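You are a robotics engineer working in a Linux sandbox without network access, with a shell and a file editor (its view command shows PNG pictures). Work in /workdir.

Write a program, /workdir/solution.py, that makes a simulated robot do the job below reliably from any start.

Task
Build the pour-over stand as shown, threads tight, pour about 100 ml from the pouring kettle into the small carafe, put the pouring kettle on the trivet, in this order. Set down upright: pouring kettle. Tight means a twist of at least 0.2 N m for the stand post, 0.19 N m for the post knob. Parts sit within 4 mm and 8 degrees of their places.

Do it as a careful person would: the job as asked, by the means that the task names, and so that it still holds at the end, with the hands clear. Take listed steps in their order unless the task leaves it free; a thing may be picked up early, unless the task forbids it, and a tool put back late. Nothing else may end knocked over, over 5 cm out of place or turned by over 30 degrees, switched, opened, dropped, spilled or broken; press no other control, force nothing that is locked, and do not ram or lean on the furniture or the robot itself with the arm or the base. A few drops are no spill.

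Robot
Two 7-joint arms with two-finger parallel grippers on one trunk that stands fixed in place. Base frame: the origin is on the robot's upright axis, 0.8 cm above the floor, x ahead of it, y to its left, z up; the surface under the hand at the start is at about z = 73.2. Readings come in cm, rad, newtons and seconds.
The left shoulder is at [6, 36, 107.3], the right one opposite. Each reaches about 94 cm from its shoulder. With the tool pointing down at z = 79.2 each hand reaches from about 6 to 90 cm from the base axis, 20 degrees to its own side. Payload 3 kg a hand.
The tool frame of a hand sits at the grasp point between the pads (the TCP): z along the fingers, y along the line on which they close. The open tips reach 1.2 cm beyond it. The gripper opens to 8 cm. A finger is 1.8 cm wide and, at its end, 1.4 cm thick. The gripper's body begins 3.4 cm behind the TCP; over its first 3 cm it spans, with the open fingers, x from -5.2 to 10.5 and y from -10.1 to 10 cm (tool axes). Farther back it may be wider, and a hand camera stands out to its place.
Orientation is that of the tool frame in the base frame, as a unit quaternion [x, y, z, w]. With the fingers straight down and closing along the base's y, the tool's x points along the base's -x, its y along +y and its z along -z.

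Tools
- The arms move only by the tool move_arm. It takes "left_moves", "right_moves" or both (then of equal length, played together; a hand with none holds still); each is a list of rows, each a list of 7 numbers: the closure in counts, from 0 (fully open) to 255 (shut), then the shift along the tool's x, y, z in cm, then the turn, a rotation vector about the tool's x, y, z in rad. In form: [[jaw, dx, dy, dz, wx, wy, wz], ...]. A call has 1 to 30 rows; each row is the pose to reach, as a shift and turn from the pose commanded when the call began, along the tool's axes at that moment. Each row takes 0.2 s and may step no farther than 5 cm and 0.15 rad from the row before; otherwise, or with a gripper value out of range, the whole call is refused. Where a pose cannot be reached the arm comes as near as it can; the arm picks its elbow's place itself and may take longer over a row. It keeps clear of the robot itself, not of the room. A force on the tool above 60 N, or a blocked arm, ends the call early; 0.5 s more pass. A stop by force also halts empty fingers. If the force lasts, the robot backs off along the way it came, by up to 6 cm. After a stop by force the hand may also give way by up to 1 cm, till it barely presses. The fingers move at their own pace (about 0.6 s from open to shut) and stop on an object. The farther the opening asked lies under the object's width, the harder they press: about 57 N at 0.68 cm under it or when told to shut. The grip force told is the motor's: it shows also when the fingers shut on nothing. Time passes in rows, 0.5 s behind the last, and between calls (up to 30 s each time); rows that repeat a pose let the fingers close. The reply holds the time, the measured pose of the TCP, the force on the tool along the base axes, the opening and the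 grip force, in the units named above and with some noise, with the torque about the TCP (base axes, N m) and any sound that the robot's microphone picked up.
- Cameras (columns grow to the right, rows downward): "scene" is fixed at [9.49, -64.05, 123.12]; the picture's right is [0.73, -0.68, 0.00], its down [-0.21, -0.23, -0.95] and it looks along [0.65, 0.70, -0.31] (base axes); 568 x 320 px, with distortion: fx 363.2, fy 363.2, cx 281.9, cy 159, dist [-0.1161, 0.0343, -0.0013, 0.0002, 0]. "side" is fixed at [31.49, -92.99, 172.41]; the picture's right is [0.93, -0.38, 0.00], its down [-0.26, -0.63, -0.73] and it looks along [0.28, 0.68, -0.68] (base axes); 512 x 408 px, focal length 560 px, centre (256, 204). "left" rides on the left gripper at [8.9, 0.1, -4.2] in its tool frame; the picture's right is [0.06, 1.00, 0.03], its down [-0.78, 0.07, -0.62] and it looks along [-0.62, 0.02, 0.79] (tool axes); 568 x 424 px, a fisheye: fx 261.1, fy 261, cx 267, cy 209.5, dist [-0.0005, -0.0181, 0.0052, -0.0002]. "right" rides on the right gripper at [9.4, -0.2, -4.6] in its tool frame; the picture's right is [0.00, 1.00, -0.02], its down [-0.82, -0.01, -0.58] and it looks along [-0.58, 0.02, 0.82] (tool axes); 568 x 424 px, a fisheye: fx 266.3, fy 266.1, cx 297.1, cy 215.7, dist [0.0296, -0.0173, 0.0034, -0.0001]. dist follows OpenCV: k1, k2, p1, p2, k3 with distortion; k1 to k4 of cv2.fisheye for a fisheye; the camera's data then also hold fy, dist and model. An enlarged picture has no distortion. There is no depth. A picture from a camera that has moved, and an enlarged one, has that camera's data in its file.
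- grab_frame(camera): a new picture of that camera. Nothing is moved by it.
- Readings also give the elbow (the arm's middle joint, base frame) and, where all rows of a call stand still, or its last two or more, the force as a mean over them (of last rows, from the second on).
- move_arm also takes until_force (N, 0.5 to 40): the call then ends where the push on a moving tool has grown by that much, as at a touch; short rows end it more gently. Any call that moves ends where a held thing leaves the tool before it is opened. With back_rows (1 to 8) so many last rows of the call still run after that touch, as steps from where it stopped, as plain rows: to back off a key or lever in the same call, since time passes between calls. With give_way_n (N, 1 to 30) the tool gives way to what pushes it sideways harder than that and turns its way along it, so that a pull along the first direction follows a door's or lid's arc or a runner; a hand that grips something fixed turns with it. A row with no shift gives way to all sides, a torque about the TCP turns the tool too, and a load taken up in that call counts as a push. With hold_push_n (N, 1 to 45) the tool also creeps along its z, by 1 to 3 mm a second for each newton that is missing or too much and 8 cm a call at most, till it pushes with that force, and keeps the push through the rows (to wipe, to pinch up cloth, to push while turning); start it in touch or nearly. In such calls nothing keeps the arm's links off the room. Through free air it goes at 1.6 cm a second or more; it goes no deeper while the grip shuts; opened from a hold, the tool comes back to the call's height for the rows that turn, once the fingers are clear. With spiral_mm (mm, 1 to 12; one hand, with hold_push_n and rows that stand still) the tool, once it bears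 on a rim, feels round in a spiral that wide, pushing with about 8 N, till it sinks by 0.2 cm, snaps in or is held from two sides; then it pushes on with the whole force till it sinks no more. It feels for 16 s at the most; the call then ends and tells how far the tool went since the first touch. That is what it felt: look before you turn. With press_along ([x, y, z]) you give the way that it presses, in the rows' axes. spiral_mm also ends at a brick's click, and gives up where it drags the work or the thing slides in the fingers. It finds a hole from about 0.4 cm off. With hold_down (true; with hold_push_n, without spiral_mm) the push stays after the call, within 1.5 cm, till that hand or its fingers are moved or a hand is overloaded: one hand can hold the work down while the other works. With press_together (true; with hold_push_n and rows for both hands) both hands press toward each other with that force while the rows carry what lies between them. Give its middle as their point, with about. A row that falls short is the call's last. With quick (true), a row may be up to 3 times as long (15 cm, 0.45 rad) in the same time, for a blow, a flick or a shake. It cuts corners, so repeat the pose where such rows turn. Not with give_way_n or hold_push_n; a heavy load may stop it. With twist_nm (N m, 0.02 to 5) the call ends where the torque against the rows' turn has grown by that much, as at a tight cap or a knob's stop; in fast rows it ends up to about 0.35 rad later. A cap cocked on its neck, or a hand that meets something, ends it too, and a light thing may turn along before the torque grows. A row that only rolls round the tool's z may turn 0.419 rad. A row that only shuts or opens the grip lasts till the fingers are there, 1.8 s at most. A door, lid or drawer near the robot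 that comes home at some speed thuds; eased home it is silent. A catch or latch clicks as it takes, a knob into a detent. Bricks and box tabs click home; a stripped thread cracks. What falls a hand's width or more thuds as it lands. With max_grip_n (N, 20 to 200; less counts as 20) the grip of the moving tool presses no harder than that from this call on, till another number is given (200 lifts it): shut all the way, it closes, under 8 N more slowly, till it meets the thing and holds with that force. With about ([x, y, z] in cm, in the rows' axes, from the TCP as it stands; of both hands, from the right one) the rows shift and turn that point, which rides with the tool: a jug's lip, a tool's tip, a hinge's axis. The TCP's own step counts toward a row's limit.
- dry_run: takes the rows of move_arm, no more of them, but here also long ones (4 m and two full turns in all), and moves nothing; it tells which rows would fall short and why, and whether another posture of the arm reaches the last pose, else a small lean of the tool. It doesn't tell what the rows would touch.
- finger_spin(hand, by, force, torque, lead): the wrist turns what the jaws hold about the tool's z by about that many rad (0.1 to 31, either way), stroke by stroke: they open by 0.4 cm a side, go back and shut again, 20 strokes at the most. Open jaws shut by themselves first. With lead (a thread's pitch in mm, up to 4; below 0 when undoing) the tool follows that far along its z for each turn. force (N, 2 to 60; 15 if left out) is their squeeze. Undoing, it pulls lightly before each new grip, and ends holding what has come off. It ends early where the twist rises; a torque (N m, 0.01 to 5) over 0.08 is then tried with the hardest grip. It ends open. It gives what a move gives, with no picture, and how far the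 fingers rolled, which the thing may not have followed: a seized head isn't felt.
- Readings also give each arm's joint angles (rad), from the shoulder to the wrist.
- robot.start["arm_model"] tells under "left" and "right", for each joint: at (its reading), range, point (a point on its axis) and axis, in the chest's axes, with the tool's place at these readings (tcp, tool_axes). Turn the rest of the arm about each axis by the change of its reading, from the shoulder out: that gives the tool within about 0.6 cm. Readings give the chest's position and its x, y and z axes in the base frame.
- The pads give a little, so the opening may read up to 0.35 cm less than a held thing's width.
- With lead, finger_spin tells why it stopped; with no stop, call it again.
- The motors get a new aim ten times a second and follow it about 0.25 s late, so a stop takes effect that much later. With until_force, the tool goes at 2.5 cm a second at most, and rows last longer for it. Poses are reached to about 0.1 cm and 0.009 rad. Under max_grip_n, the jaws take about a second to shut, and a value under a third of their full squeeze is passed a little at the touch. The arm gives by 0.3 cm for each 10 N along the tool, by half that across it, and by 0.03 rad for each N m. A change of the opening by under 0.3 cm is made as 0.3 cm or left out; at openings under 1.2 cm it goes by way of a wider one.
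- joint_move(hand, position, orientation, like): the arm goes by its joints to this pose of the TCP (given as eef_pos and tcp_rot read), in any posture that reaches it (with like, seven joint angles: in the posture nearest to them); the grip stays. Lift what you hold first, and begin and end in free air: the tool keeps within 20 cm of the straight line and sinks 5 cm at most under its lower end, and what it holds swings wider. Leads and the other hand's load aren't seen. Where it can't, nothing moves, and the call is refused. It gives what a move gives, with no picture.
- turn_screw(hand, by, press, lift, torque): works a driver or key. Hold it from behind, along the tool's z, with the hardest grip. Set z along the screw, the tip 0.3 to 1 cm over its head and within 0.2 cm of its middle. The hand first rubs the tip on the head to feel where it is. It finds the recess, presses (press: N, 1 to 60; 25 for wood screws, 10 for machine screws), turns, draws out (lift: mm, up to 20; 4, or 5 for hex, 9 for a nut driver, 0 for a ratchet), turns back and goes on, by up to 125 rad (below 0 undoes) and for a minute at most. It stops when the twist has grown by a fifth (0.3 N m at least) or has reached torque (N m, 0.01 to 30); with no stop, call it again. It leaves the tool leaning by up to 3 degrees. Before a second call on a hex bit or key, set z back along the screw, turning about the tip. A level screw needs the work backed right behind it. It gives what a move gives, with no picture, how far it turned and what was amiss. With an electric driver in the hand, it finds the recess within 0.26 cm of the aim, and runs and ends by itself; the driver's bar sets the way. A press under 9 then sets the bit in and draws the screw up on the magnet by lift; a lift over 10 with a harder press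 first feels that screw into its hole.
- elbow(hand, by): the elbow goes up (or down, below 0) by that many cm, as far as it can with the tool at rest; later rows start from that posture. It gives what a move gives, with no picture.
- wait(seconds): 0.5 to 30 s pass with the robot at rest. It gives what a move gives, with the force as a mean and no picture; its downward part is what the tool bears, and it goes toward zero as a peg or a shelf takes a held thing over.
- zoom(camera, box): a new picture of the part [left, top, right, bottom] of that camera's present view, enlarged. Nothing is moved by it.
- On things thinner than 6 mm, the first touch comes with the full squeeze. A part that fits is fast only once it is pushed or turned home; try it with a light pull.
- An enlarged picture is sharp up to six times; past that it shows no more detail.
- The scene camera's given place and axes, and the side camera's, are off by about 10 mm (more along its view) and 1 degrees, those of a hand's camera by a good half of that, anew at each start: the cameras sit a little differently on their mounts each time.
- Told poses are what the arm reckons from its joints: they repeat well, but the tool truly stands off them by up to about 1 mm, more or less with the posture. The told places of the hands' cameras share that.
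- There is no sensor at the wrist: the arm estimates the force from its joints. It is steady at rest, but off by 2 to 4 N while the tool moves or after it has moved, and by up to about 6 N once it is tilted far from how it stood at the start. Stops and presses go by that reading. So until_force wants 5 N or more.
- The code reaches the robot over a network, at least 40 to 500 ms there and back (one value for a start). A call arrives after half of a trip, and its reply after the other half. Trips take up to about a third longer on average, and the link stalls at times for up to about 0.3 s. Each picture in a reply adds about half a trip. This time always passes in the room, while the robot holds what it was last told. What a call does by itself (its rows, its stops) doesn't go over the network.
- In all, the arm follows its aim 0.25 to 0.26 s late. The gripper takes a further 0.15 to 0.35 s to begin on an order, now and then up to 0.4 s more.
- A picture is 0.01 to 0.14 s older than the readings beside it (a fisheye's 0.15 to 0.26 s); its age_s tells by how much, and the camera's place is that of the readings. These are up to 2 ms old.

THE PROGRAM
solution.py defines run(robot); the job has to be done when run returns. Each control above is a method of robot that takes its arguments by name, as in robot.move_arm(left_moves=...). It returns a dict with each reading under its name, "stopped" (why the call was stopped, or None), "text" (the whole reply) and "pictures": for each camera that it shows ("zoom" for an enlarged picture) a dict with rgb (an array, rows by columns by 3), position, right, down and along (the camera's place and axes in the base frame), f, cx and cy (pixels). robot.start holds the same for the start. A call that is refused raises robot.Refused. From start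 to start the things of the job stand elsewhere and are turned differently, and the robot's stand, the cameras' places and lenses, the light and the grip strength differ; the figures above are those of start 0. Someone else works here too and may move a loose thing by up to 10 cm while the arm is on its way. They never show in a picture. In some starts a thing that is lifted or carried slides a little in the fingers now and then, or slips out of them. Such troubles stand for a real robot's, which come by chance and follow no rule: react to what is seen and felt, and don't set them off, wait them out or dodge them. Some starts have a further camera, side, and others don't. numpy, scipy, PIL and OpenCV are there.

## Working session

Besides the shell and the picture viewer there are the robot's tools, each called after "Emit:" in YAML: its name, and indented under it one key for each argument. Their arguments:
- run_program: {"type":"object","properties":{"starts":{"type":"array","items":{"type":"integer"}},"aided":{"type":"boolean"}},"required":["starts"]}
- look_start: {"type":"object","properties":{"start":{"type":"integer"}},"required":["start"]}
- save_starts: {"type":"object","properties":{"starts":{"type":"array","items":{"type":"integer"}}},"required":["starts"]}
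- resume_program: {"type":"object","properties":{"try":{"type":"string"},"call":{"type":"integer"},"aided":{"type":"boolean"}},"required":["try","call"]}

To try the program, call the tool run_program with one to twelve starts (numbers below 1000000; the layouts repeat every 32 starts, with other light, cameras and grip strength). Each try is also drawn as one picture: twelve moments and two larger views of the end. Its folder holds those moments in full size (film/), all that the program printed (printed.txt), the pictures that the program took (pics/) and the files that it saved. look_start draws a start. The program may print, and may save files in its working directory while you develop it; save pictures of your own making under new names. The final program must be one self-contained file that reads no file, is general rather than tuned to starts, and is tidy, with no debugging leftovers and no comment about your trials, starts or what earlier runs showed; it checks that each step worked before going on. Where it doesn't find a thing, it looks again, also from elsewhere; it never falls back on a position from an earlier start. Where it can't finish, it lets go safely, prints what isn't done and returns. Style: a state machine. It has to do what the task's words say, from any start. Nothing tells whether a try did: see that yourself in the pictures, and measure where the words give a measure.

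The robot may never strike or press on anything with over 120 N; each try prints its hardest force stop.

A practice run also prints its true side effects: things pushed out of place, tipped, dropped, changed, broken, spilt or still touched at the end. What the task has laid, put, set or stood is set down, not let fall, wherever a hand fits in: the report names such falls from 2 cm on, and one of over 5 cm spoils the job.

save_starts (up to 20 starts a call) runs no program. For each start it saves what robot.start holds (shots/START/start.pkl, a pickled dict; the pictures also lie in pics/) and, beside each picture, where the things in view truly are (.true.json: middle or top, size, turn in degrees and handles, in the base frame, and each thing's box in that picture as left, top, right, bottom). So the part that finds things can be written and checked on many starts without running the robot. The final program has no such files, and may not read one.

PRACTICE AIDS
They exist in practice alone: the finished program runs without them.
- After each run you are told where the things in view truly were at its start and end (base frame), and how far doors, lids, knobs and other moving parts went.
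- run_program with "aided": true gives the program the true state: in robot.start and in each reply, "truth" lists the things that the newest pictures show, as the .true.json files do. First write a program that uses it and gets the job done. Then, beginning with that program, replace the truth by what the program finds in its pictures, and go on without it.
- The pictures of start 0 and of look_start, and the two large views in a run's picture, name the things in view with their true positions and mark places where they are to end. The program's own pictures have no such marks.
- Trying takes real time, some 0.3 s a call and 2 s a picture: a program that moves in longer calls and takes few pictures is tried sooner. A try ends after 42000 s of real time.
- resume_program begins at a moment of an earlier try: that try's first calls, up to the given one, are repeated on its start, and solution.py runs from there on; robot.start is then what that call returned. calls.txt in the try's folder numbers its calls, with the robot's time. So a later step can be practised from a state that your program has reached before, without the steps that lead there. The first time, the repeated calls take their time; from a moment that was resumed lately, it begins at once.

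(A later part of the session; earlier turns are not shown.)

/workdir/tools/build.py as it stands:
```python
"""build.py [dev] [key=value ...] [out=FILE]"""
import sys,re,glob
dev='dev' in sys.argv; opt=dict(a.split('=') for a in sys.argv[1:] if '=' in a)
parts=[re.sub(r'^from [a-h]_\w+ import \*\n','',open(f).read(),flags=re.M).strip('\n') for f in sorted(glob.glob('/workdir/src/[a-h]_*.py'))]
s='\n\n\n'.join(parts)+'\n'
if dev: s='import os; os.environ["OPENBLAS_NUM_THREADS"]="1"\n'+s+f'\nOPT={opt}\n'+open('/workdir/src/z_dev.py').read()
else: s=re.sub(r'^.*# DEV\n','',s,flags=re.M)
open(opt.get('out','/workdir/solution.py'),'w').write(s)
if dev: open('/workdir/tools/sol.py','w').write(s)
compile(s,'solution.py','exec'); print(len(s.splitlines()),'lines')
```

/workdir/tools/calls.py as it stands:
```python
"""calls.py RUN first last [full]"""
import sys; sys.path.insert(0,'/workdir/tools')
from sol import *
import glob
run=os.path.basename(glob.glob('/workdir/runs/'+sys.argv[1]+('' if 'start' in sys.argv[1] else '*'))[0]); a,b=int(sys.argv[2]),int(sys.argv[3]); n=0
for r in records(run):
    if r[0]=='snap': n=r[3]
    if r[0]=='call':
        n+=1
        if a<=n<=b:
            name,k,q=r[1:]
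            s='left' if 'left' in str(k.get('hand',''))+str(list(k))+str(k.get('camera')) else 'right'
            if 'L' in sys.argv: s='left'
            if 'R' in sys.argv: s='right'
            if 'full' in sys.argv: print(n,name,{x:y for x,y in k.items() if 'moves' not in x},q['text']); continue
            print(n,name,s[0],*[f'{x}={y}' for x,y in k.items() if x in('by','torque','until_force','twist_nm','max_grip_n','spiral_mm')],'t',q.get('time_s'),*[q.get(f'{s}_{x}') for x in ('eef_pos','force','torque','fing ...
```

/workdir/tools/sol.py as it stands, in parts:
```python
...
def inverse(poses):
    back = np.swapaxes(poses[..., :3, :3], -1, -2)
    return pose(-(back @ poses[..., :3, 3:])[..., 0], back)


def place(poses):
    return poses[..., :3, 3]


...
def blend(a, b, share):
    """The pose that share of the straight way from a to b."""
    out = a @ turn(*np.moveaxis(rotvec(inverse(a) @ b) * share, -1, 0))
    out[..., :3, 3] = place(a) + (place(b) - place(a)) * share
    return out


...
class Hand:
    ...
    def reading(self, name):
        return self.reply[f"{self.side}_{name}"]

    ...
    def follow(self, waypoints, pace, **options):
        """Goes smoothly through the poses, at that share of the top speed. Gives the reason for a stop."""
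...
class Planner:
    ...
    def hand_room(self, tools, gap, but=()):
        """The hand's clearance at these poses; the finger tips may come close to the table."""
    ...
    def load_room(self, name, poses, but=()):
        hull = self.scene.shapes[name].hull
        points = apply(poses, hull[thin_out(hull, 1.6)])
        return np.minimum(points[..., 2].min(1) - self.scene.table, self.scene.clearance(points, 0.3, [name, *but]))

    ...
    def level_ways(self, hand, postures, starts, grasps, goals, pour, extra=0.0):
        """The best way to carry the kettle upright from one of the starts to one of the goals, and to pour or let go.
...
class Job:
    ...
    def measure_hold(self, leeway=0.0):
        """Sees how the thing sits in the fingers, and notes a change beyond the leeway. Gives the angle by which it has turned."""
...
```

Emit:
run_program:
  starts: [160,161,162,163,164,165,166,167,168,169]
  aided: true

```text
start 160: the program ran to its end; ended at 908 s after 582 calls; force stops 0; side effects: none; picture: runs/063_start160/film.png
truly, at the start (base frame, cm): cork pad middle [62.5, 13.9, 73.9], turned -75.0 degrees; small carafe middle [70.0, 16.1, 79.3], turned -132.0 degrees; brass arm middle [59.6, -2.7, 74.2], turned 116.0 degrees; cone dripper middle [81.8, 12.9, 76.7], turned -177.0 degrees; stand post middle [62.5, 27.8, 74.6], turned -170.0 degrees; post knob middle [58.8, 20.1, 74.1], turned -63.0 degrees; pouring kettle middle [76.2, -31.9, 78.3], turned -170.0 degrees; trivet top [71.3, -19.2, 73.9], turned 174.0 degrees
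truly, at the end (base frame, cm): cork pad middle [76.9, -4.8, 75.3], turned -27.0 degrees; small carafe middle [77.0, -4.7, 81.8], turned -145.0 degrees; brass arm middle [74.1, -2.0, 90.7], turned -42.0 degrees; cone dripper middle [77.0, -4.6, 92.0], turned -159.0 degrees; stand post middle [70.1, 1.6, 83.9], turned -28.0 degrees; post knob middle [70.1, 1.5, 92.6], turned -76.0 degrees; pouring kettle middle [71.9, -19.0, 79.1], turned -165.0 degrees; trivet top [71.3, -19.2, 73.9], turned 174.0 degrees
truly, parts that move: sample box inner wall turns from 90 (shut) to 0 (open) degrees: -0 at the start, -0 to -0 on the way, -0 at the end; sample box wall top turns from 90 (shut) to 0 (open) degrees: -0 at the start, -0 to -0 on the way, -0 at the end; sample box front wall turns from 90 (shut) to 0 (open) degrees: -0 at the start, -0 to -0 on the way, -0 at the end; sample box left front ear turns from 90 (shut) to 0 (open) degrees: -0 at the start, -0 to -0 on the way, -0 at the end; sample box right front ear turns from 90 (shut) to 0 (open) degrees: -0 at the start, -0 to -0 on the way, -0 at the end; sample box right side turns from 90 (shut) to 0 (open) degrees: -0 at the start, -0 to -0 on the way, -0 at the end
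poured 97 cpu 68

start 161: the program ran to its end; ended at 926 s after 609 calls; force stops 0; side effects: none; picture: runs/063_start161/film.png
truly, at the start (base frame, cm): cork pad middle [66.8, 25.2, 73.9], turned -93.0 degrees; small carafe middle [73.5, 40.3, 79.4], turned -32.0 degrees; brass arm middle [67.0, 9.7, 74.2], turned -76.0 degrees; cone dripper middle [89.3, 29.6, 76.8], turned -49.0 degrees; stand post middle [72.3, 32.6, 74.7], turned 141.0 degrees; post knob middle [60.7, 35.6, 74.2], turned 170.0 degrees; pouring kettle middle [79.8, -18.2, 78.4], turned -162.0 degrees; trivet top [71.8, -7.6, 74.0], turned -155.0 degrees
truly, at the end (base frame, cm): cork pad middle [83.2, 8.4, 75.3], turned -114.0 degrees; small carafe middle [83.2, 8.6, 81.9], turned -124.0 degrees; brass arm middle [80.7, 11.4, 90.7], turned -50.0 degrees; cone dripper middle [83.1, 8.4, 92.1], turned -55.0 degrees; stand post middle [77.2, 15.6, 84.0], turned -108.0 degrees; post knob middle [77.2, 15.6, 92.7], turned 157.0 degrees; pouring kettle middle [72.2, -7.1, 79.2], turned -135.0 degrees; trivet top [71.8, -7.6, 74.0], turned -155.0 degrees
truly, parts that move: sample box inner wall turns from 90 (shut) to 0 (open) degrees: -0 at the start, -0 to -0 on the way, -0 at the end; sample box wall top turns from 90 (shut) to 0 (open) degrees: -0 at the start, -0 to -0 on the way, -0 at the end; sample box front wall turns from 90 (shut) to 0 (open) degrees: -0 at the start, -0 to -0 on the way, -0 at the end; sample box right front ear turns from 90 (shut) to 0 (open) degrees: -0 at the start, -0 to -0 on the way, -0 at the end; sample box left front ear turns from 90 (shut) to 0 (open) degrees: -0 at the start, -0 to -0 on the way, -0 at the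 end; sample box right side turns from 90 (shut) to 0 (open) degrees: -0 at the start, -0 to -0 on the way, -0 at the end
Trouble in PICK: the carafe has been moved
poured 99 cpu 67

start 162: the program ran to its end; ended at 1319 s after 751 calls; force stops 0; side effects: none; picture: runs/063_start162/film.png
truly, at the start (base frame, cm): cork pad middle [81.1, 22.1, 75.1], turned 99.0 degrees; small carafe middle [71.6, 21.5, 80.6], turned -105.0 degrees; brass arm middle [60.2, 0.7, 75.4], turned -90.0 degrees; cone dripper middle [81.3, 12.2, 78.0], turned 119.0 degrees; stand post middle [61.4, 26.7, 75.7], turned 152.0 degrees; post knob middle [58.4, 12.8, 75.4], turned -38.0 degrees; pouring kettle middle [81.5, -25.2, 79.5], turned 174.0 degrees; trivet top [61.4, -20.0, 75.1], turned -160.0 degrees; trivet middle [61.4, -20.0, 74.8], turned -70.0 degrees
truly, at the end (base frame, cm): cork pad middle [71.8, -8.0, 76.5], turned 20.0 degrees; small carafe middle [71.7, -8.1, 83.1], turned -160.0 degrees; brass arm middle [72.0, -4.2, 91.9], turned -95.0 degrees; cone dripper middle [71.7, -8.1, 93.3], turned 143.0 degrees; stand post middle [72.4, 1.2, 85.2], turned -85.0 degrees; post knob middle [72.4, 1.2, 93.9], turned -52.0 degrees; pouring kettle middle [62.0, -19.5, 80.3], turned -150.0 degrees; trivet top [61.4, -20.0, 75.1], turned -160.0 degrees
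truly, parts that move: sample box inner wall turns from 90 (shut) to 0 (open) degrees: -0 at the start, -0 to -0 on the way, -0 at the end; sample box wall top turns from 90 (shut) to 0 (open) degrees: -0 at the start, -0 to -0 on the way, -0 at the end; sample box front wall turns from 90 (shut) to 0 (open) degrees: -0 at the start, -0 to -0 on the way, -0 at the end; sample box right front ear turns from 90 (shut) to 0 (open) degrees: -0 at the start, -0 to -0 on the way, -0 at the end; sample box right side turns from 90 (shut) to 0 (open) degrees: -0 at the start, -0 to -0 on the way, -0 at the end; sample box left front ear turns from 90 (shut) to 0 (open) degrees: -0 at the start, -0 to -0 on the way, -0 at the end; sample box left side turns from 90 (shut) to 0 (open) degrees: -0 at the start, -0 to -0 on the way, -0 at the end
Trouble in CARRY: the left hand did not arrive: stopped (left hand): the held thing left the tool; the commanded pose is now the measured one
poured 104 cpu 98

start 163: the program ran to its end; ended at 904 s after 588 calls; force stops 0; side effects: none; picture: runs/063_start163/film.png
truly, at the start (base frame, cm): cork pad middle [64.7, 41.9, 75.6], turned 124.0 degrees; small carafe middle [67.3, 27.8, 81.0], turned 48.0 degrees; brass arm middle [61.8, 12.7, 75.9], turned -87.0 degrees; cone dripper middle [74.8, 44.2, 78.4], turned -90.0 degrees; stand post middle [52.1, 42.1, 76.2], turned 61.0 degrees; post knob middle [54.9, 34.0, 75.8], turned -155.0 degrees; pouring kettle middle [79.1, -12.0, 80.0], turned 114.0 degrees; trivet top [63.7, -2.0, 75.6], turned -179.0 degrees
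truly, at the end (base frame, cm): cork pad middle [74.6, 11.4, 77.0], turned 102.0 degrees; small carafe middle [74.7, 11.4, 83.5], turned 26.0 degrees; brass arm middle [73.9, 15.3, 92.4], turned -83.0 degrees; cone dripper middle [74.4, 11.5, 93.8], turned -172.0 degrees; stand post middle [73.3, 20.7, 85.6], turned -92.0 degrees; post knob middle [73.3, 20.7, 94.3], turned 173.0 degrees; pouring kettle middle [64.0, -2.6, 80.8], turned 135.0 degrees; trivet top [63.7, -2.0, 75.6], turned -179.0 degrees
truly, parts that move: sample box inner wall turns from 90 (shut) to 0 (open) degrees: -0 at the start, -0 to -0 on the way, -0 at the end; sample box wall top turns from 90 (shut) to 0 (open) degrees: -0 at the start, -0 to -0 on the way, -0 at the end; sample box front wall turns from 90 (shut) to 0 (open) degrees: -0 at the start, -0 to -0 on the way, -0 at the end; sample box left front ear turns from 90 (shut) to 0 (open) degrees: -0 at the start, -0 to -0 on the way, -0 at the end; sample box right front ear turns from 90 (shut) to 0 (open) degrees: -0 at the start, -0 to -0 on the way, -0 at the end
Trouble in AIM: the knob has been moved
poured 103 cpu 73

start 164: the program ran to its end; ended at 1015 s after 580 calls; force stops 0; side effects: none; picture: runs/063_start164/film.png
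truly, at the start (base frame, cm): cork pad middle [67.6, 12.4, 75.4], turned -108.0 degrees; small carafe middle [70.7, 28.1, 80.9], turned 95.0 degrees; brass arm middle [62.8, -1.1, 75.7], turned -106.0 degrees; cone dripper middle [84.6, 13.7, 78.3], turned -122.0 degrees; stand post middle [75.2, 14.8, 76.1], turned -38.0 degrees; post knob middle [82.7, 25.7, 75.7], turned -4.0 degrees; pouring kettle middle [72.4, -28.9, 79.8], turned -35.0 degrees; trivet top [62.1, -15.0, 75.4], turned -178.0 degrees; trivet middle [62.1, -15.0, 75.1], turned -88.0 degrees
truly, at the end (base frame, cm): cork pad middle [75.9, -4.9, 76.8], turned 145.0 degrees; small carafe middle [75.8, -4.9, 83.4], turned 19.0 degrees; brass arm middle [75.9, -1.1, 92.2], turned -92.0 degrees; cone dripper middle [75.8, -5.0, 93.6], turned -92.0 degrees; stand post middle [76.1, 4.3, 85.5], turned -76.0 degrees; post knob middle [76.1, 4.3, 94.2], turned -65.0 degrees; pouring kettle middle [61.6, -14.8, 80.6], turned -15.0 degrees; trivet top [62.1, -15.0, 75.4], turned -178.0 degrees
truly, parts that move: sample box inner wall turns from 90 (shut) to 0 (open) degrees: -0 at the start, -0 to -0 on the way, -0 at the end; sample box wall top turns from 90 (shut) to 0 (open) degrees: -0 at the start, -0 to -0 on the way, -0 at the end; sample box front wall turns from 90 (shut) to 0 (open) degrees: -0 at the start, -0 to -0 on the way, -0 at the end; sample box left front ear turns from 90 (shut) to 0 (open) degrees: -0 at the start, -0 to -0 on the way, -0 at the end; sample box right front ear turns from 90 (shut) to 0 (open) degrees: -0 at the start, -0 to -0 on the way, -0 at the end; sample box right side turns from 90 (shut) to 0 (open) degrees: -0 at the start, -0 to -0 on the way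, -0 at the end; sample box left side turns from 90 (shut) to 0 (open) degrees: -0 at the start, -0 to -0 on the way, -0 at the end
poured 101 cpu 76

start 165: the program ran to its end; ended at 1005 s after 590 calls; force stops 0; side effects: none; picture: runs/063_start165/film.png
truly, at the start (base frame, cm): cork pad middle [59.7, 18.9, 74.9], turned -106.0 degrees; small carafe middle [61.8, 36.4, 80.3], turned -125.0 degrees; brass arm middle [56.7, 7.5, 75.2], turned -70.0 degrees; cone dripper middle [70.3, 22.7, 77.8], turned 102.0 degrees; stand post middle [84.3, 22.6, 75.6], turned 54.0 degrees; post knob middle [59.0, 26.8, 75.1], turned 11.0 degrees; pouring kettle middle [65.4, -24.3, 79.3], turned 9.0 degrees; trivet top [60.0, -9.5, 74.9], turned 167.0 degrees; trivet middle [60.0, -9.5, 74.6], turned -103.0 degrees
truly, at the end (base frame, cm): cork pad middle [72.3, 1.8, 76.3], turned -141.0 degrees; small carafe middle [72.4, 1.9, 82.8], turned 140.0 degrees; brass arm middle [71.5, 5.6, 91.7], turned -80.0 degrees; cone dripper middle [72.2, 1.8, 93.1], turned 99.0 degrees; stand post middle [70.6, 10.9, 84.9], turned 175.0 degrees; post knob middle [70.6, 10.9, 93.6], turned -26.0 degrees; pouring kettle middle [59.4, -9.5, 80.1], turned 0.0 degrees; trivet top [60.0, -9.5, 74.9], turned 167.0 degrees
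truly, parts that move: sample box inner wall turns from 90 (shut) to 0 (open) degrees: -0 at the start, -0 to -0 on the way, -0 at the end; sample box wall top turns from 90 (shut) to 0 (open) degrees: -0 at the start, -0 to -0 on the way, -0 at the end; sample box front wall turns from 90 (shut) to 0 (open) degrees: -0 at the start, -0 to -0 on the way, -0 at the end; sample box left front ear turns from 90 (shut) to 0 (open) degrees: -0 at the start, -0 to -0 on the way, -0 at the end; sample box right front ear turns from 90 (shut) to 0 (open) degrees: -0 at the start, -0 to -0 on the way, -0 at the end; sample box right side turns from 90 (shut) to 0 (open) degrees: -0 at the start, -0 to -0 on the way, -0 at the end; sample box left side turns from 90 (shut) to 0 (open) degrees: -0 at the start, -0 to -0 on the way, -0 at the end
poured 102 cpu 81

start 166: the program ran to its end; ended at 939 s after 569 calls; force stops 0; side effects: none; picture: runs/063_start166/film.png
truly, at the start (base frame, cm): cork pad middle [63.3, 16.2, 74.2], turned 178.0 degrees; small carafe middle [84.6, 28.1, 79.6], turned 121.0 degrees; brass arm middle [63.9, 2.7, 74.5], turned -95.0 degrees; cone dripper middle [85.0, 15.5, 77.0], turned -131.0 degrees; stand post middle [73.3, 28.0, 74.9], turned 27.0 degrees; post knob middle [70.3, 12.2, 74.4], turned 2.0 degrees; pouring kettle middle [76.1, -29.2, 78.6], turned -6.0 degrees; trivet top [63.6, -15.4, 74.2], turned -170.0 degrees
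truly, at the end (base frame, cm): cork pad middle [76.3, -3.8, 75.6], turned 160.0 degrees; small carafe middle [76.4, -3.9, 82.1], turned 43.0 degrees; brass arm middle [76.5, 0.0, 91.0], turned -93.0 degrees; cone dripper middle [76.3, -3.8, 92.3], turned -117.0 degrees; stand post middle [76.8, 5.4, 84.2], turned -74.0 degrees; post knob middle [76.8, 5.4, 92.9], turned -13.0 degrees; pouring kettle middle [63.1, -15.3, 79.4], turned -16.0 degrees; trivet top [63.6, -15.4, 74.2], turned -170.0 degrees
truly, parts that move: sample box inner wall turns from 90 (shut) to 0 (open) degrees: -0 at the start, -0 to -0 on the way, -0 at the end; sample box wall top turns from 90 (shut) to 0 (open) degrees: -0 at the start, -0 to -0 on the way, -0 at the end; sample box front wall turns from 90 (shut) to 0 (open) degrees: -0 at the start, -0 to -0 on the way, -0 at the end; sample box left front ear turns from 90 (shut) to 0 (open) degrees: -0 at the start, -0 to -0 on the way, -0 at the end; sample box right front ear turns from 90 (shut) to 0 (open) degrees: -0 at the start, -0 to -0 on the way, -0 at the end; sample box left side turns from 90 (shut) to 0 (open) degrees: -0 at the start, -0 to -0 on the way, -0 at the end
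poured 101 cpu 67

start 167: the program ran to its end; ended at 1280 s after 801 calls; force stops 0; side effects: none; picture: runs/063_start167/film.png
truly, at the start (base frame, cm): cork pad middle [52.7, 18.4, 75.3], turned -60.0 degrees; small carafe middle [59.6, 27.1, 80.8], turned 109.0 degrees; brass arm middle [57.6, 5.7, 75.6], turned -65.0 degrees; cone dripper middle [72.7, 29.4, 78.2], turned -89.0 degrees; stand post middle [69.4, 37.0, 76.0], turned -149.0 degrees; post knob middle [67.1, 18.3, 75.6], turned 158.0 degrees; pouring kettle middle [69.1, -24.8, 79.8], turned 7.0 degrees; trivet top [63.6, -10.5, 75.4], turned -167.0 degrees; trivet middle [63.6, -10.5, 75.0], turned -77.0 degrees; stand base middle [71.5, 5.5, 76.1], turned -61.0 degrees
truly, at the end (base frame, cm): cork pad middle [73.2, 2.7, 76.7], turned -57.0 degrees; small carafe middle [73.2, 2.7, 83.3], turned 94.0 degrees; brass arm middle [71.2, 6.0, 92.2], turned -62.0 degrees; cone dripper middle [73.0, 2.5, 93.5], turned 45.0 degrees; stand post middle [68.6, 10.8, 85.4], turned 172.0 degrees; post knob middle [68.6, 10.8, 94.1], turned 26.0 degrees; pouring kettle middle [62.9, -10.6, 80.6], turned 1.0 degrees; trivet top [63.6, -10.5, 75.4], turned -167.0 degrees
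truly, parts that move: sample box inner wall turns from 90 (shut) to 0 (open) degrees: -0 at the start, -0 to -0 on the way, -0 at the end; sample box wall top turns from 90 (shut) to 0 (open) degrees: -0 at the start, -0 to -0 on the way, -0 at the end; sample box front wall turns from 90 (shut) to 0 (open) degrees: -0 at the start, -0 to -0 on the way, -0 at the end; sample box left front ear turns from 90 (shut) to 0 (open) degrees: -0 at the start, -0 to -0 on the way, -0 at the end; sample box right front ear turns from 90 (shut) to 0 (open) degrees: -0 at the start, -0 to -0 on the way, -0 at the end; sample box left side turns from 90 (shut) to 0 (open) degrees: -0 at the start, -0 to -0 on the way, -0 at the end; sample box right side turns from 90 (shut) to 0 (open) degrees: -0 at the start, -0 to -0 on the way, -0 at the end
Trouble in LIFT: the kettle sags in the fingers
Trouble in LIFT: the kettle sags in the fingers
poured 97 cpu 119

start 168: the program ran to its end; ended at 890 s after 528 calls; force stops 0; side effects: none; picture: runs/063_start168/film.png
truly, at the start (base frame, cm): cork pad middle [63.4, -7.0, 74.0], turned -89.0 degrees; small carafe middle [67.0, 5.2, 79.5], turned -16.0 degrees; brass arm middle [58.6, -17.2, 74.3], turned -96.0 degrees; cone dripper middle [85.3, -9.9, 76.9], turned -164.0 degrees; stand post middle [72.1, -9.5, 74.7], turned 28.0 degrees; post knob middle [61.5, 1.0, 74.3], turned -115.0 degrees; pouring kettle middle [58.5, -51.6, 78.4], turned 9.0 degrees; trivet top [56.0, -34.2, 74.0], turned 147.0 degrees
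truly, at the end (base frame, cm): cork pad middle [71.3, -27.8, 75.4], turned -97.0 degrees; small carafe middle [71.2, -27.9, 82.0], turned -24.0 degrees; brass arm middle [73.6, -24.8, 90.8], turned -127.0 degrees; cone dripper middle [71.3, -27.8, 92.2], turned 143.0 degrees; stand post middle [76.8, -20.4, 84.1], turned 112.0 degrees; post knob middle [76.8, -20.4, 92.8], turned -147.0 degrees; pouring kettle middle [55.4, -34.0, 79.2], turned -15.0 degrees; trivet top [56.0, -34.2, 74.0], turned 147.0 degrees
truly, parts that move: sample box inner wall turns from 90 (shut) to 0 (open) degrees: -0 at the start, -0 to -0 on the way, -0 at the end; sample box wall top turns from 90 (shut) to 0 (open) degrees: -0 at the start, -0 to -0 on the way, -0 at the end; sample box left front ear turns from 90 (shut) to 0 (open) degrees: -0 at the start, -0 to -0 on the way, -0 at the end; sample box front wall turns from 90 (shut) to 0 (open) degrees: -0 at the start, -0 to -0 on the way, -0 at the end; sample box right front ear turns from 90 (shut) to 0 (open) degrees: -0 at the start, -0 to -0 on the way, -0 at the end; sample box left side turns from 90 (shut) to 0 (open) degrees: -0 at the start, -0 to -0 on the way, -0 at the end
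poured 97 cpu 68

start 169: the program ran to its end; ended at 1110 s after 615 calls; force stops 0; side effects: po kettle tipped; spilled 123 ml or g; something was spilt; picture: runs/063_start169/film.png
truly, at the start (base frame, cm): cork pad middle [60.9, -3.4, 75.6], turned -94.0 degrees; small carafe middle [71.5, 6.7, 81.1], turned 127.0 degrees; brass arm middle [57.9, -15.1, 75.9], turned -98.0 degrees; cone dripper middle [87.2, -0.7, 78.5], turned 92.0 degrees; stand post middle [67.3, -2.1, 76.4], turned -33.0 degrees; post knob middle [59.4, 9.4, 75.9], turned -79.0 degrees; pouring kettle middle [73.1, -45.7, 80.1], turned 112.0 degrees; trivet top [58.0, -33.1, 75.7], turned -178.0 degrees
truly, at the end (base frame, cm): cork pad middle [71.0, -23.4, 77.0], turned -135.0 degrees; small carafe middle [71.0, -23.5, 83.6], turned 97.0 degrees; brass arm middle [73.0, -20.2, 92.4], turned -119.0 degrees; cone dripper middle [71.1, -23.5, 93.8], turned 93.0 degrees; stand post middle [75.6, -15.5, 85.7], turned -56.0 degrees; post knob middle [75.6, -15.5, 94.4], turned -109.0 degrees; pouring kettle middle [67.2, -31.3, 80.1], turned 150.0 degrees; trivet top [58.0, -33.1, 75.7], turned -178.0 degrees
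truly, parts that move: sample box inner wall turns from 90 (shut) to 0 (open) degrees: -0 at the start, -0 to -0 on the way, -0 at the end; sample box wall top turns from 90 (shut) to 0 (open) degrees: -0 at the start, -0 to -0 on the way, -0 at the end; sample box left front ear turns from 90 (shut) to 0 (open) degrees: -0 at the start, -0 to -0 on the way, -0 at the end; sample box front wall turns from 90 (shut) to 0 (open) degrees: -0 at the start, -0 to -0 on the way, -0 at the end; sample box right front ear turns from 90 (shut) to 0 (open) degrees: -0 at the start, -0 to -0 on the way, -0 at the end; sample box right side turns from 90 (shut) to 0 (open) degrees: -0 at the start, -0 to -0 on the way, -0 at the end; sample box left side turns from 90 (shut) to 0 (open) degrees: -0 at the start, -0 to -0 on the way, -0 at the end
Trouble in CARRY: the right hand did not arrive: stopped in row 10 (right hand): the held thing left the tool; the commanded pose is now the measured one
Trouble in SEARCH: the kettle was not found
Trouble in SEARCH: the kettle was not found
Trouble in SEARCH: the kettle was not found
Trouble in SEARCH: the kettle was not found
Trouble in SEARCH: the kettle was not found
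Trouble in SEARCH: the kettle was not found
Trouble in SEARCH: the kettle was not found
Not done: pour 100 ml into the carafe
Not done: put the kettle on the trivet
poured 0 cpu 128
```

```bash
cd /workdir; grep -n -B14 -A6 "Trouble in CARRY" runs/063_start169/log.txt | cut -c1-200; cd tools; python rel.py 063
```

```text
253-    spiral p134 high=0.07
254-    ring p134 aside=-0.31
255-RELEASE ['dripper'] right  call 414 t 760.9 cpu 59 cost 0.9
256-CHECK ['dripper'] right  call 416 t 766.4 cpu 59 cost 0.9
257-    measure p135 base by=[-0.31  0.14  0.  ] like=1.51 err=[ 0.08  0.07 -0.01]
258-    check p135 dripper off=[ 0.18 -0.05  0.03] rot=[0.41 0.06 0.  ] like=1.36 err=[ 0.11  0.01 -0.08]
259-PLAN ['water'] right  call 417 t 766.4 cpu 59 cost 0.9
260-PICK ['water'] right  call 417 t 766.4 cpu 59 cost 6.0
261-    measure p138 kettle by=[-0.01  0.04  0.  ] like=1.15 err=[-0.03  0.19 -0.17]
262-    measure p139 kettle by=[-0.03 -0.01  0.  ] like=1.18 err=[-0.06  0.18 -0.17]
263-LIFT ['water'] right  call 429 t 786.0 cpu 60 cost 6.0
264-    hold p140 kettle by=[-0.01 -0.   -0.04] rot=[ 0.15 -0.5  -0.52] like=1.28 err=[-0.04  0.14  0.05]
265-CARRY ['water'] right  call 431 t 787.9 cpu 60 cost 6.0
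266-    ! move_arm  stopped in row 10 (right hand): the held thing left the tool; the commanded pose is now the measured one {}
267:Trouble in CARRY: the right hand did not arrive: stopped in row 10 (right hand): the held thing left the tool; the commanded pose is now the measured one
268-RECOVER ['water'] right  call 432 t 791.4 cpu 60 cost 6.0
269-SEARCH ['water'] right  call 433 t 792.7 cpu 60 cost 6.0
270-    search p142 kettle merit=[]
271-    around p143 kettle like=0.19
272-    search p143 kettle merit=[]
273-    around p144 kettle like=0.2
160  armyaw 1  base 0.1/-1°  cara-base 0.17  cara-cork 0.14/6.5  cork-base 0.03  drip-arm 0.05  drip-base 0.25
161  armyaw 0  base 0.1/0°  cara-base 0.19  cara-cork 0.20/6.6  cork-base 0.02  drip-arm 0.09  drip-base 0.09
162  armyaw -1  base 0.1/0°  cara-base 0.08  cara-cork 0.14/6.6  cork-base 0.14  drip-arm 0.07  drip-base 0.08
163  armyaw -1  base 0.4/-3°  cara-base 0.17  cara-cork 0.10/6.5  cork-base 0.09  drip-arm 0.04  drip-base 0.15
164  armyaw -1  base 0.7/5°  cara-base 0.07  cara-cork 0.10/6.6  cork-base 0.08  drip-arm 0.06  drip-base 0.07
165  armyaw -1  base 0.3/-1°  cara-base 0.12  cara-cork 0.14/6.5  cork-base 0.02  drip-arm 0.03  drip-base 0.12
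166  armyaw 0  base 0.4/-4°  cara-base 0.09  cara-cork 0.14/6.5  cork-base 0.05  drip-arm 0.04  drip-base 0.05
167  armyaw -1  base 0.1/0°  cara-base 0.05  cara-cork 0.00/6.6  cork-base 0.05  drip-arm 0.10  drip-base 0.24
168  armyaw 0  base 0.2/-1°  cara-base 0.11  cara-cork 0.14/6.6  cork-base 0.06  drip-arm 0.08  drip-base 0.06
169  armyaw 1  base 0.4/-3°  cara-base 0.03  cara-cork 0.10/6.6  cork-base 0.12  drip-arm 0.08  drip-base 0.13
```

```bash
cd /workdir/tools; python calls.py 063_start169 427 433 full | cut -c1-900; grep -n -B8 -A3 "kettle sags" ../runs/063_start167/log.txt | cut -c1-170; grep -n "left the tool" ../runs/0[5-6]*/log.txt | grep '!' | cut -c1-120
```

```text
427 zoom {'camera': 'right', 'box': [62, 92, 320, 333]} 1.47 times; it has an f, cx and cy of its own
428 move_arm {'until_force': 8} time_s: 784.7
left_eef_pos: [38.84, 56.15, 137.93]
left_tcp_rot: [0.661, 0.747, 0.067, 0.02]
left_force: [-0.4, 1.2, -0.1]
left_mean force: [-0.35, 0.99, -0.19]
left_torque: [-0.11, -0.04, 0.06]
left_finger_gap: 0.0
left_grasp_force: 11.6
left_joint angles: [-0.529, -0.499, -0.014, 1.799, -0.009, 1.7, -1.991]
left_elbow: [-0.89, 32.1, 139.0]
right_eef_pos: [69.59, -37.79, 82.17]
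right_tcp_rot: [0.025, 0.917, 0.084, 0.389]
right_force: [-4.6, 0.2, 5.4]
right_mean force: [-3.89, -0.44, 5.65]
right_torque: [-0.46, -0.06, 0.14]
right_finger_gap: 3.88
right_grasp_force: 0.0
right_joint angles: [0.337, 0.62, -0.333, 1.981, 2.438, 0.346, -2.171]
right_elbow: [30.2, -30.39, 128.5]
right joints allow a turn about the tool's z of: [5.061, -2.443]
chest position: [0.0, -0.01, 107.3]
chest axes: [[1.0, 0.0, 0.0], [0.0, 1.0, 0.0], [0.0, 0.0, 1.0]]
429 move_arm {'max_grip_n': 200.0} time_s: 786.0
left_eef_pos: [38.84, 56.15, 137.93]
left_tcp_rot: [0.661, 0.747, 0.067, 0.02]
left_force: [-0.4, 1.1, -0.2]
left_mean force: [-0.31, 1.0, -0.14]
left_torque: [-0.12, -0.04, 0.04]
left_finger_gap: 0.0
left_grasp_force: 11.5
left_joint angles: [-0.529, -0.499, -0.014, 1.799, -0.009, 1.7, -1.991]
left_elbow: [-0.89, 32.1, 139.0]
right_eef_pos: [69.6, -37.8, 82.17]
right_tcp_rot: [0.025, 0.917, 0.084, 0.388]
right_force: [-4.8, -0.2, 5.4]
right_mean force: [-4.41, -0.08, 5.39]
right_torque: [-0.53, -0.09, 0.12]
right_finger_gap: 1.94
right_grasp_force: 61.3
right_joint angles: [0.337, 0.62, -0.333, 1.981, 2.44, 0.346, -2.173]
right_elbow: [30.2, -30.39, 128.5]
right joints allow a turn about the tool's z of: [5.061, -2.443]
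chest position: [0.0, -0.01, 107.3]
chest axes: [[1.0, 0.0, 0.0], [0.0, 1.0, 0.0], [0.0, 0.0, 1.0]]
430 move_arm {} time_s: 787.9
left_eef_pos: [38.85, 56.15, 137.93]
left_tcp_rot: [0.661, 0.747, 0.067, 0.02]
left_force: [-0.3, 1.1, -0.2]
left_mean force: [-0.31, 0.98, -0.13]
left_torque: [-0.13, -0.04, 0.04]
left_finger_gap: 0.0
left_grasp_force: 12.0
left_joint angles: [-0.529, -0.499, -0.014, 1.799, -0.009, 1.7, -1.991]
left_elbow: [-0.89, 32.1, 139.0]
right_eef_pos: [69.59, -37.76, 84.12]
right_tcp_rot: [0.026, 0.918, 0.087, 0.387]
right_force: [-2.2, -1.5, 0.5]
right_mean force: [-2.4, -1.44, 0.43]
right_torque: [-0.09, -0.15, 0.09]
right_finger_gap: 1.94
right_grasp_force: 61.6
right_joint angles: [0.33, 0.572, -0.321, 1.997, 2.384, 0.316, -2.126]
right_elbow: [29.3, -30.8, 129.6]
right joints allow a turn about the tool's z of: [5.061, -2.618]
chest position: [0.01, -0.01, 107.3]
chest axes: [[1.0, 0.0, -0.0001], [0.0, 1.0, 0.0], [0.0001, 0.0, 1.0]]
431 zoom {'camera': 'right', 'box': [26, 116, 334, 398]} 0.79 times; it has an f, cx and cy of its own
432 move_arm {} time_s: 791.4
left_eef_pos: [38.84, 56.15, 137.93]
left_tcp_rot: [0.661, 0.747, 0.067, 0.02]
left_force: [-0.8, 1.8, 0.3]
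left_torque: [-0.19, -0.11, -0.06]
left_finger_gap: 0.0
left_grasp_force: 11.6
left_joint angles: [-0.529, -0.499, -0.014, 1.799, -0.009, 1.7, -1.991]
left_elbow: [-0.89, 32.1, 139.0]
right_eef_pos: [67.19, -37.66, 95.76]
right_tcp_rot: [0.025, 0.917, 0.084, 0.388]
right_force: [-2.8, -0.6, 3.3]
right_torque: [-0.31, -0.26, 0.23]
right_finger_gap: 0.0
right_grasp_force: 46.5
right_joint angles: [0.312, 0.264, -0.255, 2.14, 2.07, 0.152, -1.869]
right_elbow: [21.8, -33.08, 135.69]
right joints allow a turn about the tool's z of: [4.887, -1.92]
chest position: [0.0, -0.01, 107.3]
chest axes: [[1.0, -0.0001, 0.0], [0.0001, 1.0, 0.0], [0.0, 0.0, 1.0]]
stopped in row 10 (right hand): the held thing left the tool; the commanded pose is now the measured one
433 move_arm {'max_grip_n': 200} time_s: 792.7
left_eef_pos: [38.84, 56.15, 137.93]
left_tcp_rot: [0.661, 0.747, 0.067, 0.02]
left_force: [-1.1, 2.0, 0.3]
left_mean force: [-0.94, 1.85, 0.21]
left_torque: [-0.21, -0.13, -0.08]
left_finger_gap: 0.0
left_grasp_force: 12.0
left_joint angles: [-0.529, -0.499, -0.014, 1.799, -0.009, 1.7, -1.991]
left_elbow: [-0.89, 32.1, 139.0]
right_eef_pos: [67.19, -37.66, 95.77]
right_tcp_rot: [0.025, 0.917, 0.084, 0.388]
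right_force: [-3.4, -0.8, 3.1]
right_mean force: [-3.45, -0.72, 3.18]
right_torque: [-0.26, -0.37, 0.28]
right_finger_gap: 3.91
right_grasp_force: 0.0
right_joint angles: [0.312, 0.264, -0.255, 2.14, 2.068, 0.15, -1.868]
right_elbow: [21.8, -33.08, 135.69]
right joints allow a turn about the tool's z of: [4.887, -1.92]
chest position: [0.0, -0.01, 107.3]
chest axes: [[1.0, 0.0, 0.0], [0.0, 1.0, 0.0], [0.0, 0.0, 1.0]]
353-    measure p187 base by=[0.08 0.07 0.  ] like=1.5 err=[-0.04  0.03 -0.05]
354-    check p187 dripper off=[-0.12 -0.07  0.04] rot=[0.37 0.41 0.  ] like=1.44 err=[ 0.01  0.09 -0.1 ]
355-PLAN ['water'] right  call 584 t 942.5 cpu 79 cost 0.8
356-PICK ['water'] right  call 584 t 942.5 cpu 80 cost 3.9
357-    measure p190 kettle by=[-0.08  0.13  0.  ] like=1.43 err=[ 0.12  0.08 -0.21]
358-    measure p191 kettle by=[-0.   -0.03  0.  ] like=1.42 err=[ 0.11  0.04 -0.21]
359-LIFT ['water'] right  call 596 t 959.6 cpu 80 cost 3.9
360-    hold p193 kettle by=[ 0.12 -0.   -0.14] rot=[  3.66 -10.57  -2.93] like=1.31 err=[ 0.13  0.04 -0.05]
361:Trouble in LIFT: the kettle sags in the fingers
362-RECOVER ['water'] right  call 600 t 967.6 cpu 84 cost 3.9
363-SEARCH ['water'] right  call 602 t 973.3 cpu 84 cost 3.9
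364-    search p195 kettle merit=[1.43 1.11 1.09]
365-SEARCH ['water'] right  call 610 t 984.0 cpu 85 cost 0.8
366-PLAN ['water'] right  call 610 t 984.0 cpu 85 cost 0.8
367-PICK ['water'] right  call 610 t 984.0 cpu 90 cost 8.3
368-    measure p198 kettle by=[-0.2   0.22  0.  ] like=1.14 err=[-0.08  0.25 -0.21]
369-    measure p199 kettle by=[-0.06 -0.14  0.  ] like=1.09 err=[-0.14  0.1  -0.21]
370-LIFT ['water'] right  call 620 t 1002.8 cpu 90 cost 8.3
371-    hold p201 kettle by=[ 0.08 -0.   -0.17] rot=[-2.62 11.04 -3.52] like=1.28 err=[-0.09  0.09  0.16]
372:Trouble in LIFT: the kettle sags in the fingers
373-RECOVER ['water'] right  call 624 t 1010.2 cpu 93 cost 8.3
374-SEARCH ['water'] right  call 626 t 1015.0 cpu 93 cost 8.3
375-    search p203 kettle merit=[1.45 1.1  1.09]
../runs/050_start2/log.txt:50:    ! joint_move  stopped (left hand): the held thing left the tool; the commanded pose is
../runs/050_start7/log.txt:204:    ! move_arm  stopped in row 13 (left hand): the held thing left the tool; the commande
../runs/051_start42/log.txt:73:    ! move_arm  stopped in row 9 (left hand): the held thing left the tool; the commanded
../runs/052_start70/log.txt:25:    ! move_arm  stopped in row 7 (right hand): the held thing left the tool; the commande
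../runs/052_start72/log.txt:165:    ! move_arm  stopped in row 6 (right hand): the held thing left the tool; the command
../runs/057_start103/log.txt:164:    ! move_arm  stopped in row 8 (right hand): the held thing left the tool; the comman
../runs/057_start109/log.txt:206:    ! joint_move  stopped (left hand): the held thing left the tool; the commanded pose
../runs/057_start109/log.txt:328:    ! move_arm  stopped in row 10 (left hand): the held thing left the tool; the comman
../runs/059_start129/log.txt:30:    ! move_arm  stopped in row 8 (left hand): the held thing left the tool; the commande
../runs/060_start48/log.txt:194:    ! joint_move  stopped (left hand): the held thing left the tool; the commanded pose 
../runs/060_start53/log.txt:205:    ! move_arm  stopped in row 6 (right hand): the held thing left the tool; the command
../runs/060_start85/log.txt:175:    ! joint_move  stopped (right hand): the held thing left the tool; the commanded pose
../runs/062_start53/log.txt:241:    ! move_arm  stopped in row 7 (right hand): the held thing left the tool; the command
../runs/063_start162/log.txt:23:    ! joint_move  stopped (left hand): the held thing left the tool; the commanded pose 
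../runs/063_start169/log.txt:266:    ! move_arm  stopped in row 10 (right hand): the held thing left the tool; the comma
```

View /workdir/runs/063_start169/film.png

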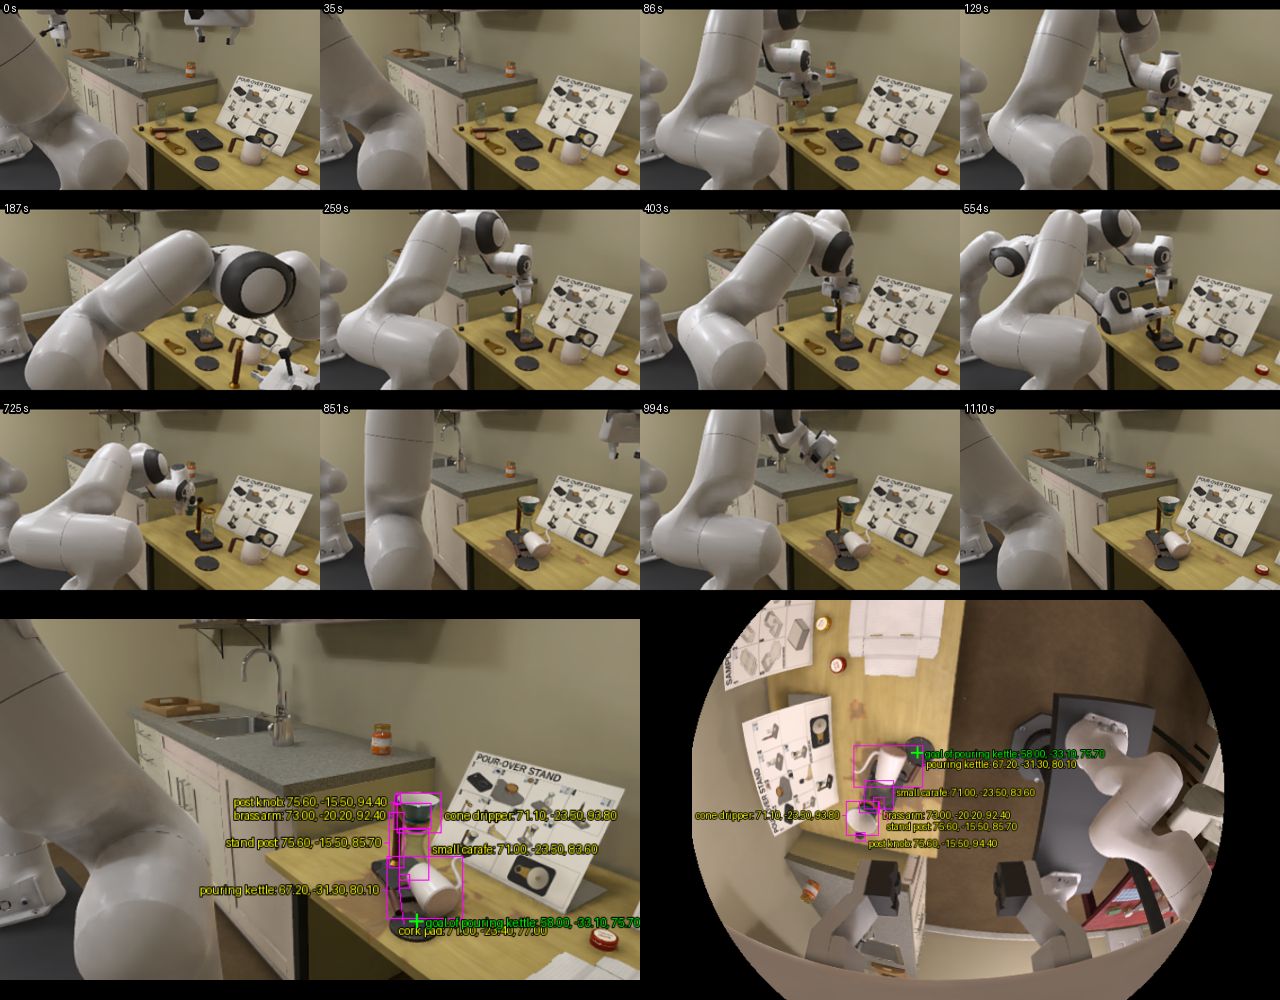

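```bash
cd /workdir && cat > tmp/e169.py <<'EOF'
def exp(job):
    hand=job.hand
    goals=job.planner.goals("kettle",True); grasp=inverse(hand.hold)
    cost,_,goal,way=job.planner.level_ways(hand,hand.q[None],(hand.tool@hand.hold)[None],grasp[None],goals,True)
    start=hand.tool; top=way[4]
    for s in np.linspace(0,1,9)[1:]:
        t=blend(start,top,s)
        room=job.planner.load_room("kettle",(t@hand.hold)[None])[0], job.planner.hand_room(t[None],2,["kettle"])[0]
        st=hand.follow([t],0.4)
        print(np.round(place(hand.tool),1),'gap',hand.gap,hand.reading('force'),'room',np.round(room,1),(st or '')[:60])
        if st: break
        print('   turned',round(job.measure_hold(),3),np.round(place(hand.hold),2))
EOF
python tools/build.py dev resume=063_start169 exp=e169.py
```

```text
2150 lines
```

Emit:
resume_program:
  try: "063_start169"
  call: 431
  aided: true

```text
start 169: the program ran to its end; ended at 795 s after 5 calls; force stops 0; side effects: something was spilt; picture: runs/064_start169/film.png
truly, at the start (base frame, cm): cork pad middle [60.9, -3.4, 75.6], turned -94.0 degrees; small carafe middle [71.5, 6.7, 81.1], turned 127.0 degrees; brass arm middle [57.9, -15.1, 75.9], turned -98.0 degrees; cone dripper middle [87.2, -0.7, 78.5], turned 92.0 degrees; stand post middle [67.3, -2.1, 76.4], turned -33.0 degrees; post knob middle [59.4, 9.4, 75.9], turned -79.0 degrees; pouring kettle middle [73.1, -45.7, 80.1], turned 112.0 degrees; trivet top [58.0, -33.1, 75.7], turned -178.0 degrees
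truly, at the end (base frame, cm): cork pad middle [71.0, -23.4, 77.0], turned -134.0 degrees; small carafe middle [71.0, -23.5, 83.6], turned 97.0 degrees; brass arm middle [73.0, -20.2, 92.4], turned -119.0 degrees; cone dripper middle [71.1, -23.5, 93.8], turned 93.0 degrees; stand post middle [75.6, -15.5, 85.7], turned -56.0 degrees; post knob middle [75.6, -15.5, 94.4], turned -109.0 degrees; pouring kettle middle [64.7, -33.0, 80.6], turned 111.0 degrees; trivet top [58.0, -33.1, 75.7], turned -178.0 degrees; trivet middle [58.0, -33.1, 75.3], turned -88.0 degrees; stand base middle [72.6, -20.7, 76.4], turned -120.0 degrees; sample box inner wall middle [62.9, -60.2, 75.1], turned to -0.0 degrees (shut 90.0, open 0.0); sample box wall top middle [62.4, -63.1, 75.1], turned to -0.0 degrees (shut 90.0, open 0.0); pour-over stand leaflet middle [98.6, -36.7, 88.2], turned -104.0 degrees; sample tin middle [78.9, -64.1, 76.0], turned -83.0 degrees; sample box front wall middle [61.8, -66.1, 75.1], turned to -0.0 degrees (shut 90.0, open 0.0); sample box left front ear middle [72.4, -68.2, 75.1], turned to -0.0 degrees (shut 90.0, open 0.0)
truly, parts that move: sample box inner wall turns from 90 (shut) to 0 (open) degrees: -0 at the start, -0 to -0 on the way, -0 at the end; sample box wall top turns from 90 (shut) to 0 (open) degrees: -0 at the start, -0 to -0 on the way, -0 at the end; sample box left front ear turns from 90 (shut) to 0 (open) degrees: -0 at the start, -0 to -0 on the way, -0 at the end; sample box front wall turns from 90 (shut) to 0 (open) degrees: -0 at the start, -0 to -0 on the way, -0 at the end; sample box right front ear turns from 90 (shut) to 0 (open) degrees: -0 at the start, -0 to -0 on the way, -0 at the end; sample box right side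 turns from 90 (shut) to 0 (open) degrees: -0 at the start, -0 to -0 on the way, -0 at the end
[ 68.9 -37.8  87. ] gap 1.94 [-3.4, -0.1, 1.7] room [4.8 1.6] 
   turned 0.005 [ 1.89 -8.51  6.29]
[ 68.4 -37.8  89.7] gap 1.94 [-2.9, 0.2, 0.3] room [5. 2.] 
   turned 0.001 [ 1.88 -8.52  6.29]
[ 67.7 -37.7  92.6] gap 0.0 [-2.9, -0.3, 3.9] room [5.  2.4] stopped in row 4 (right hand): the held thing left the tool;
poured 0 cpu 2
```

```bash
cd /workdir; python tools/build.py dev bad=9
```

```text
2150 lines
```

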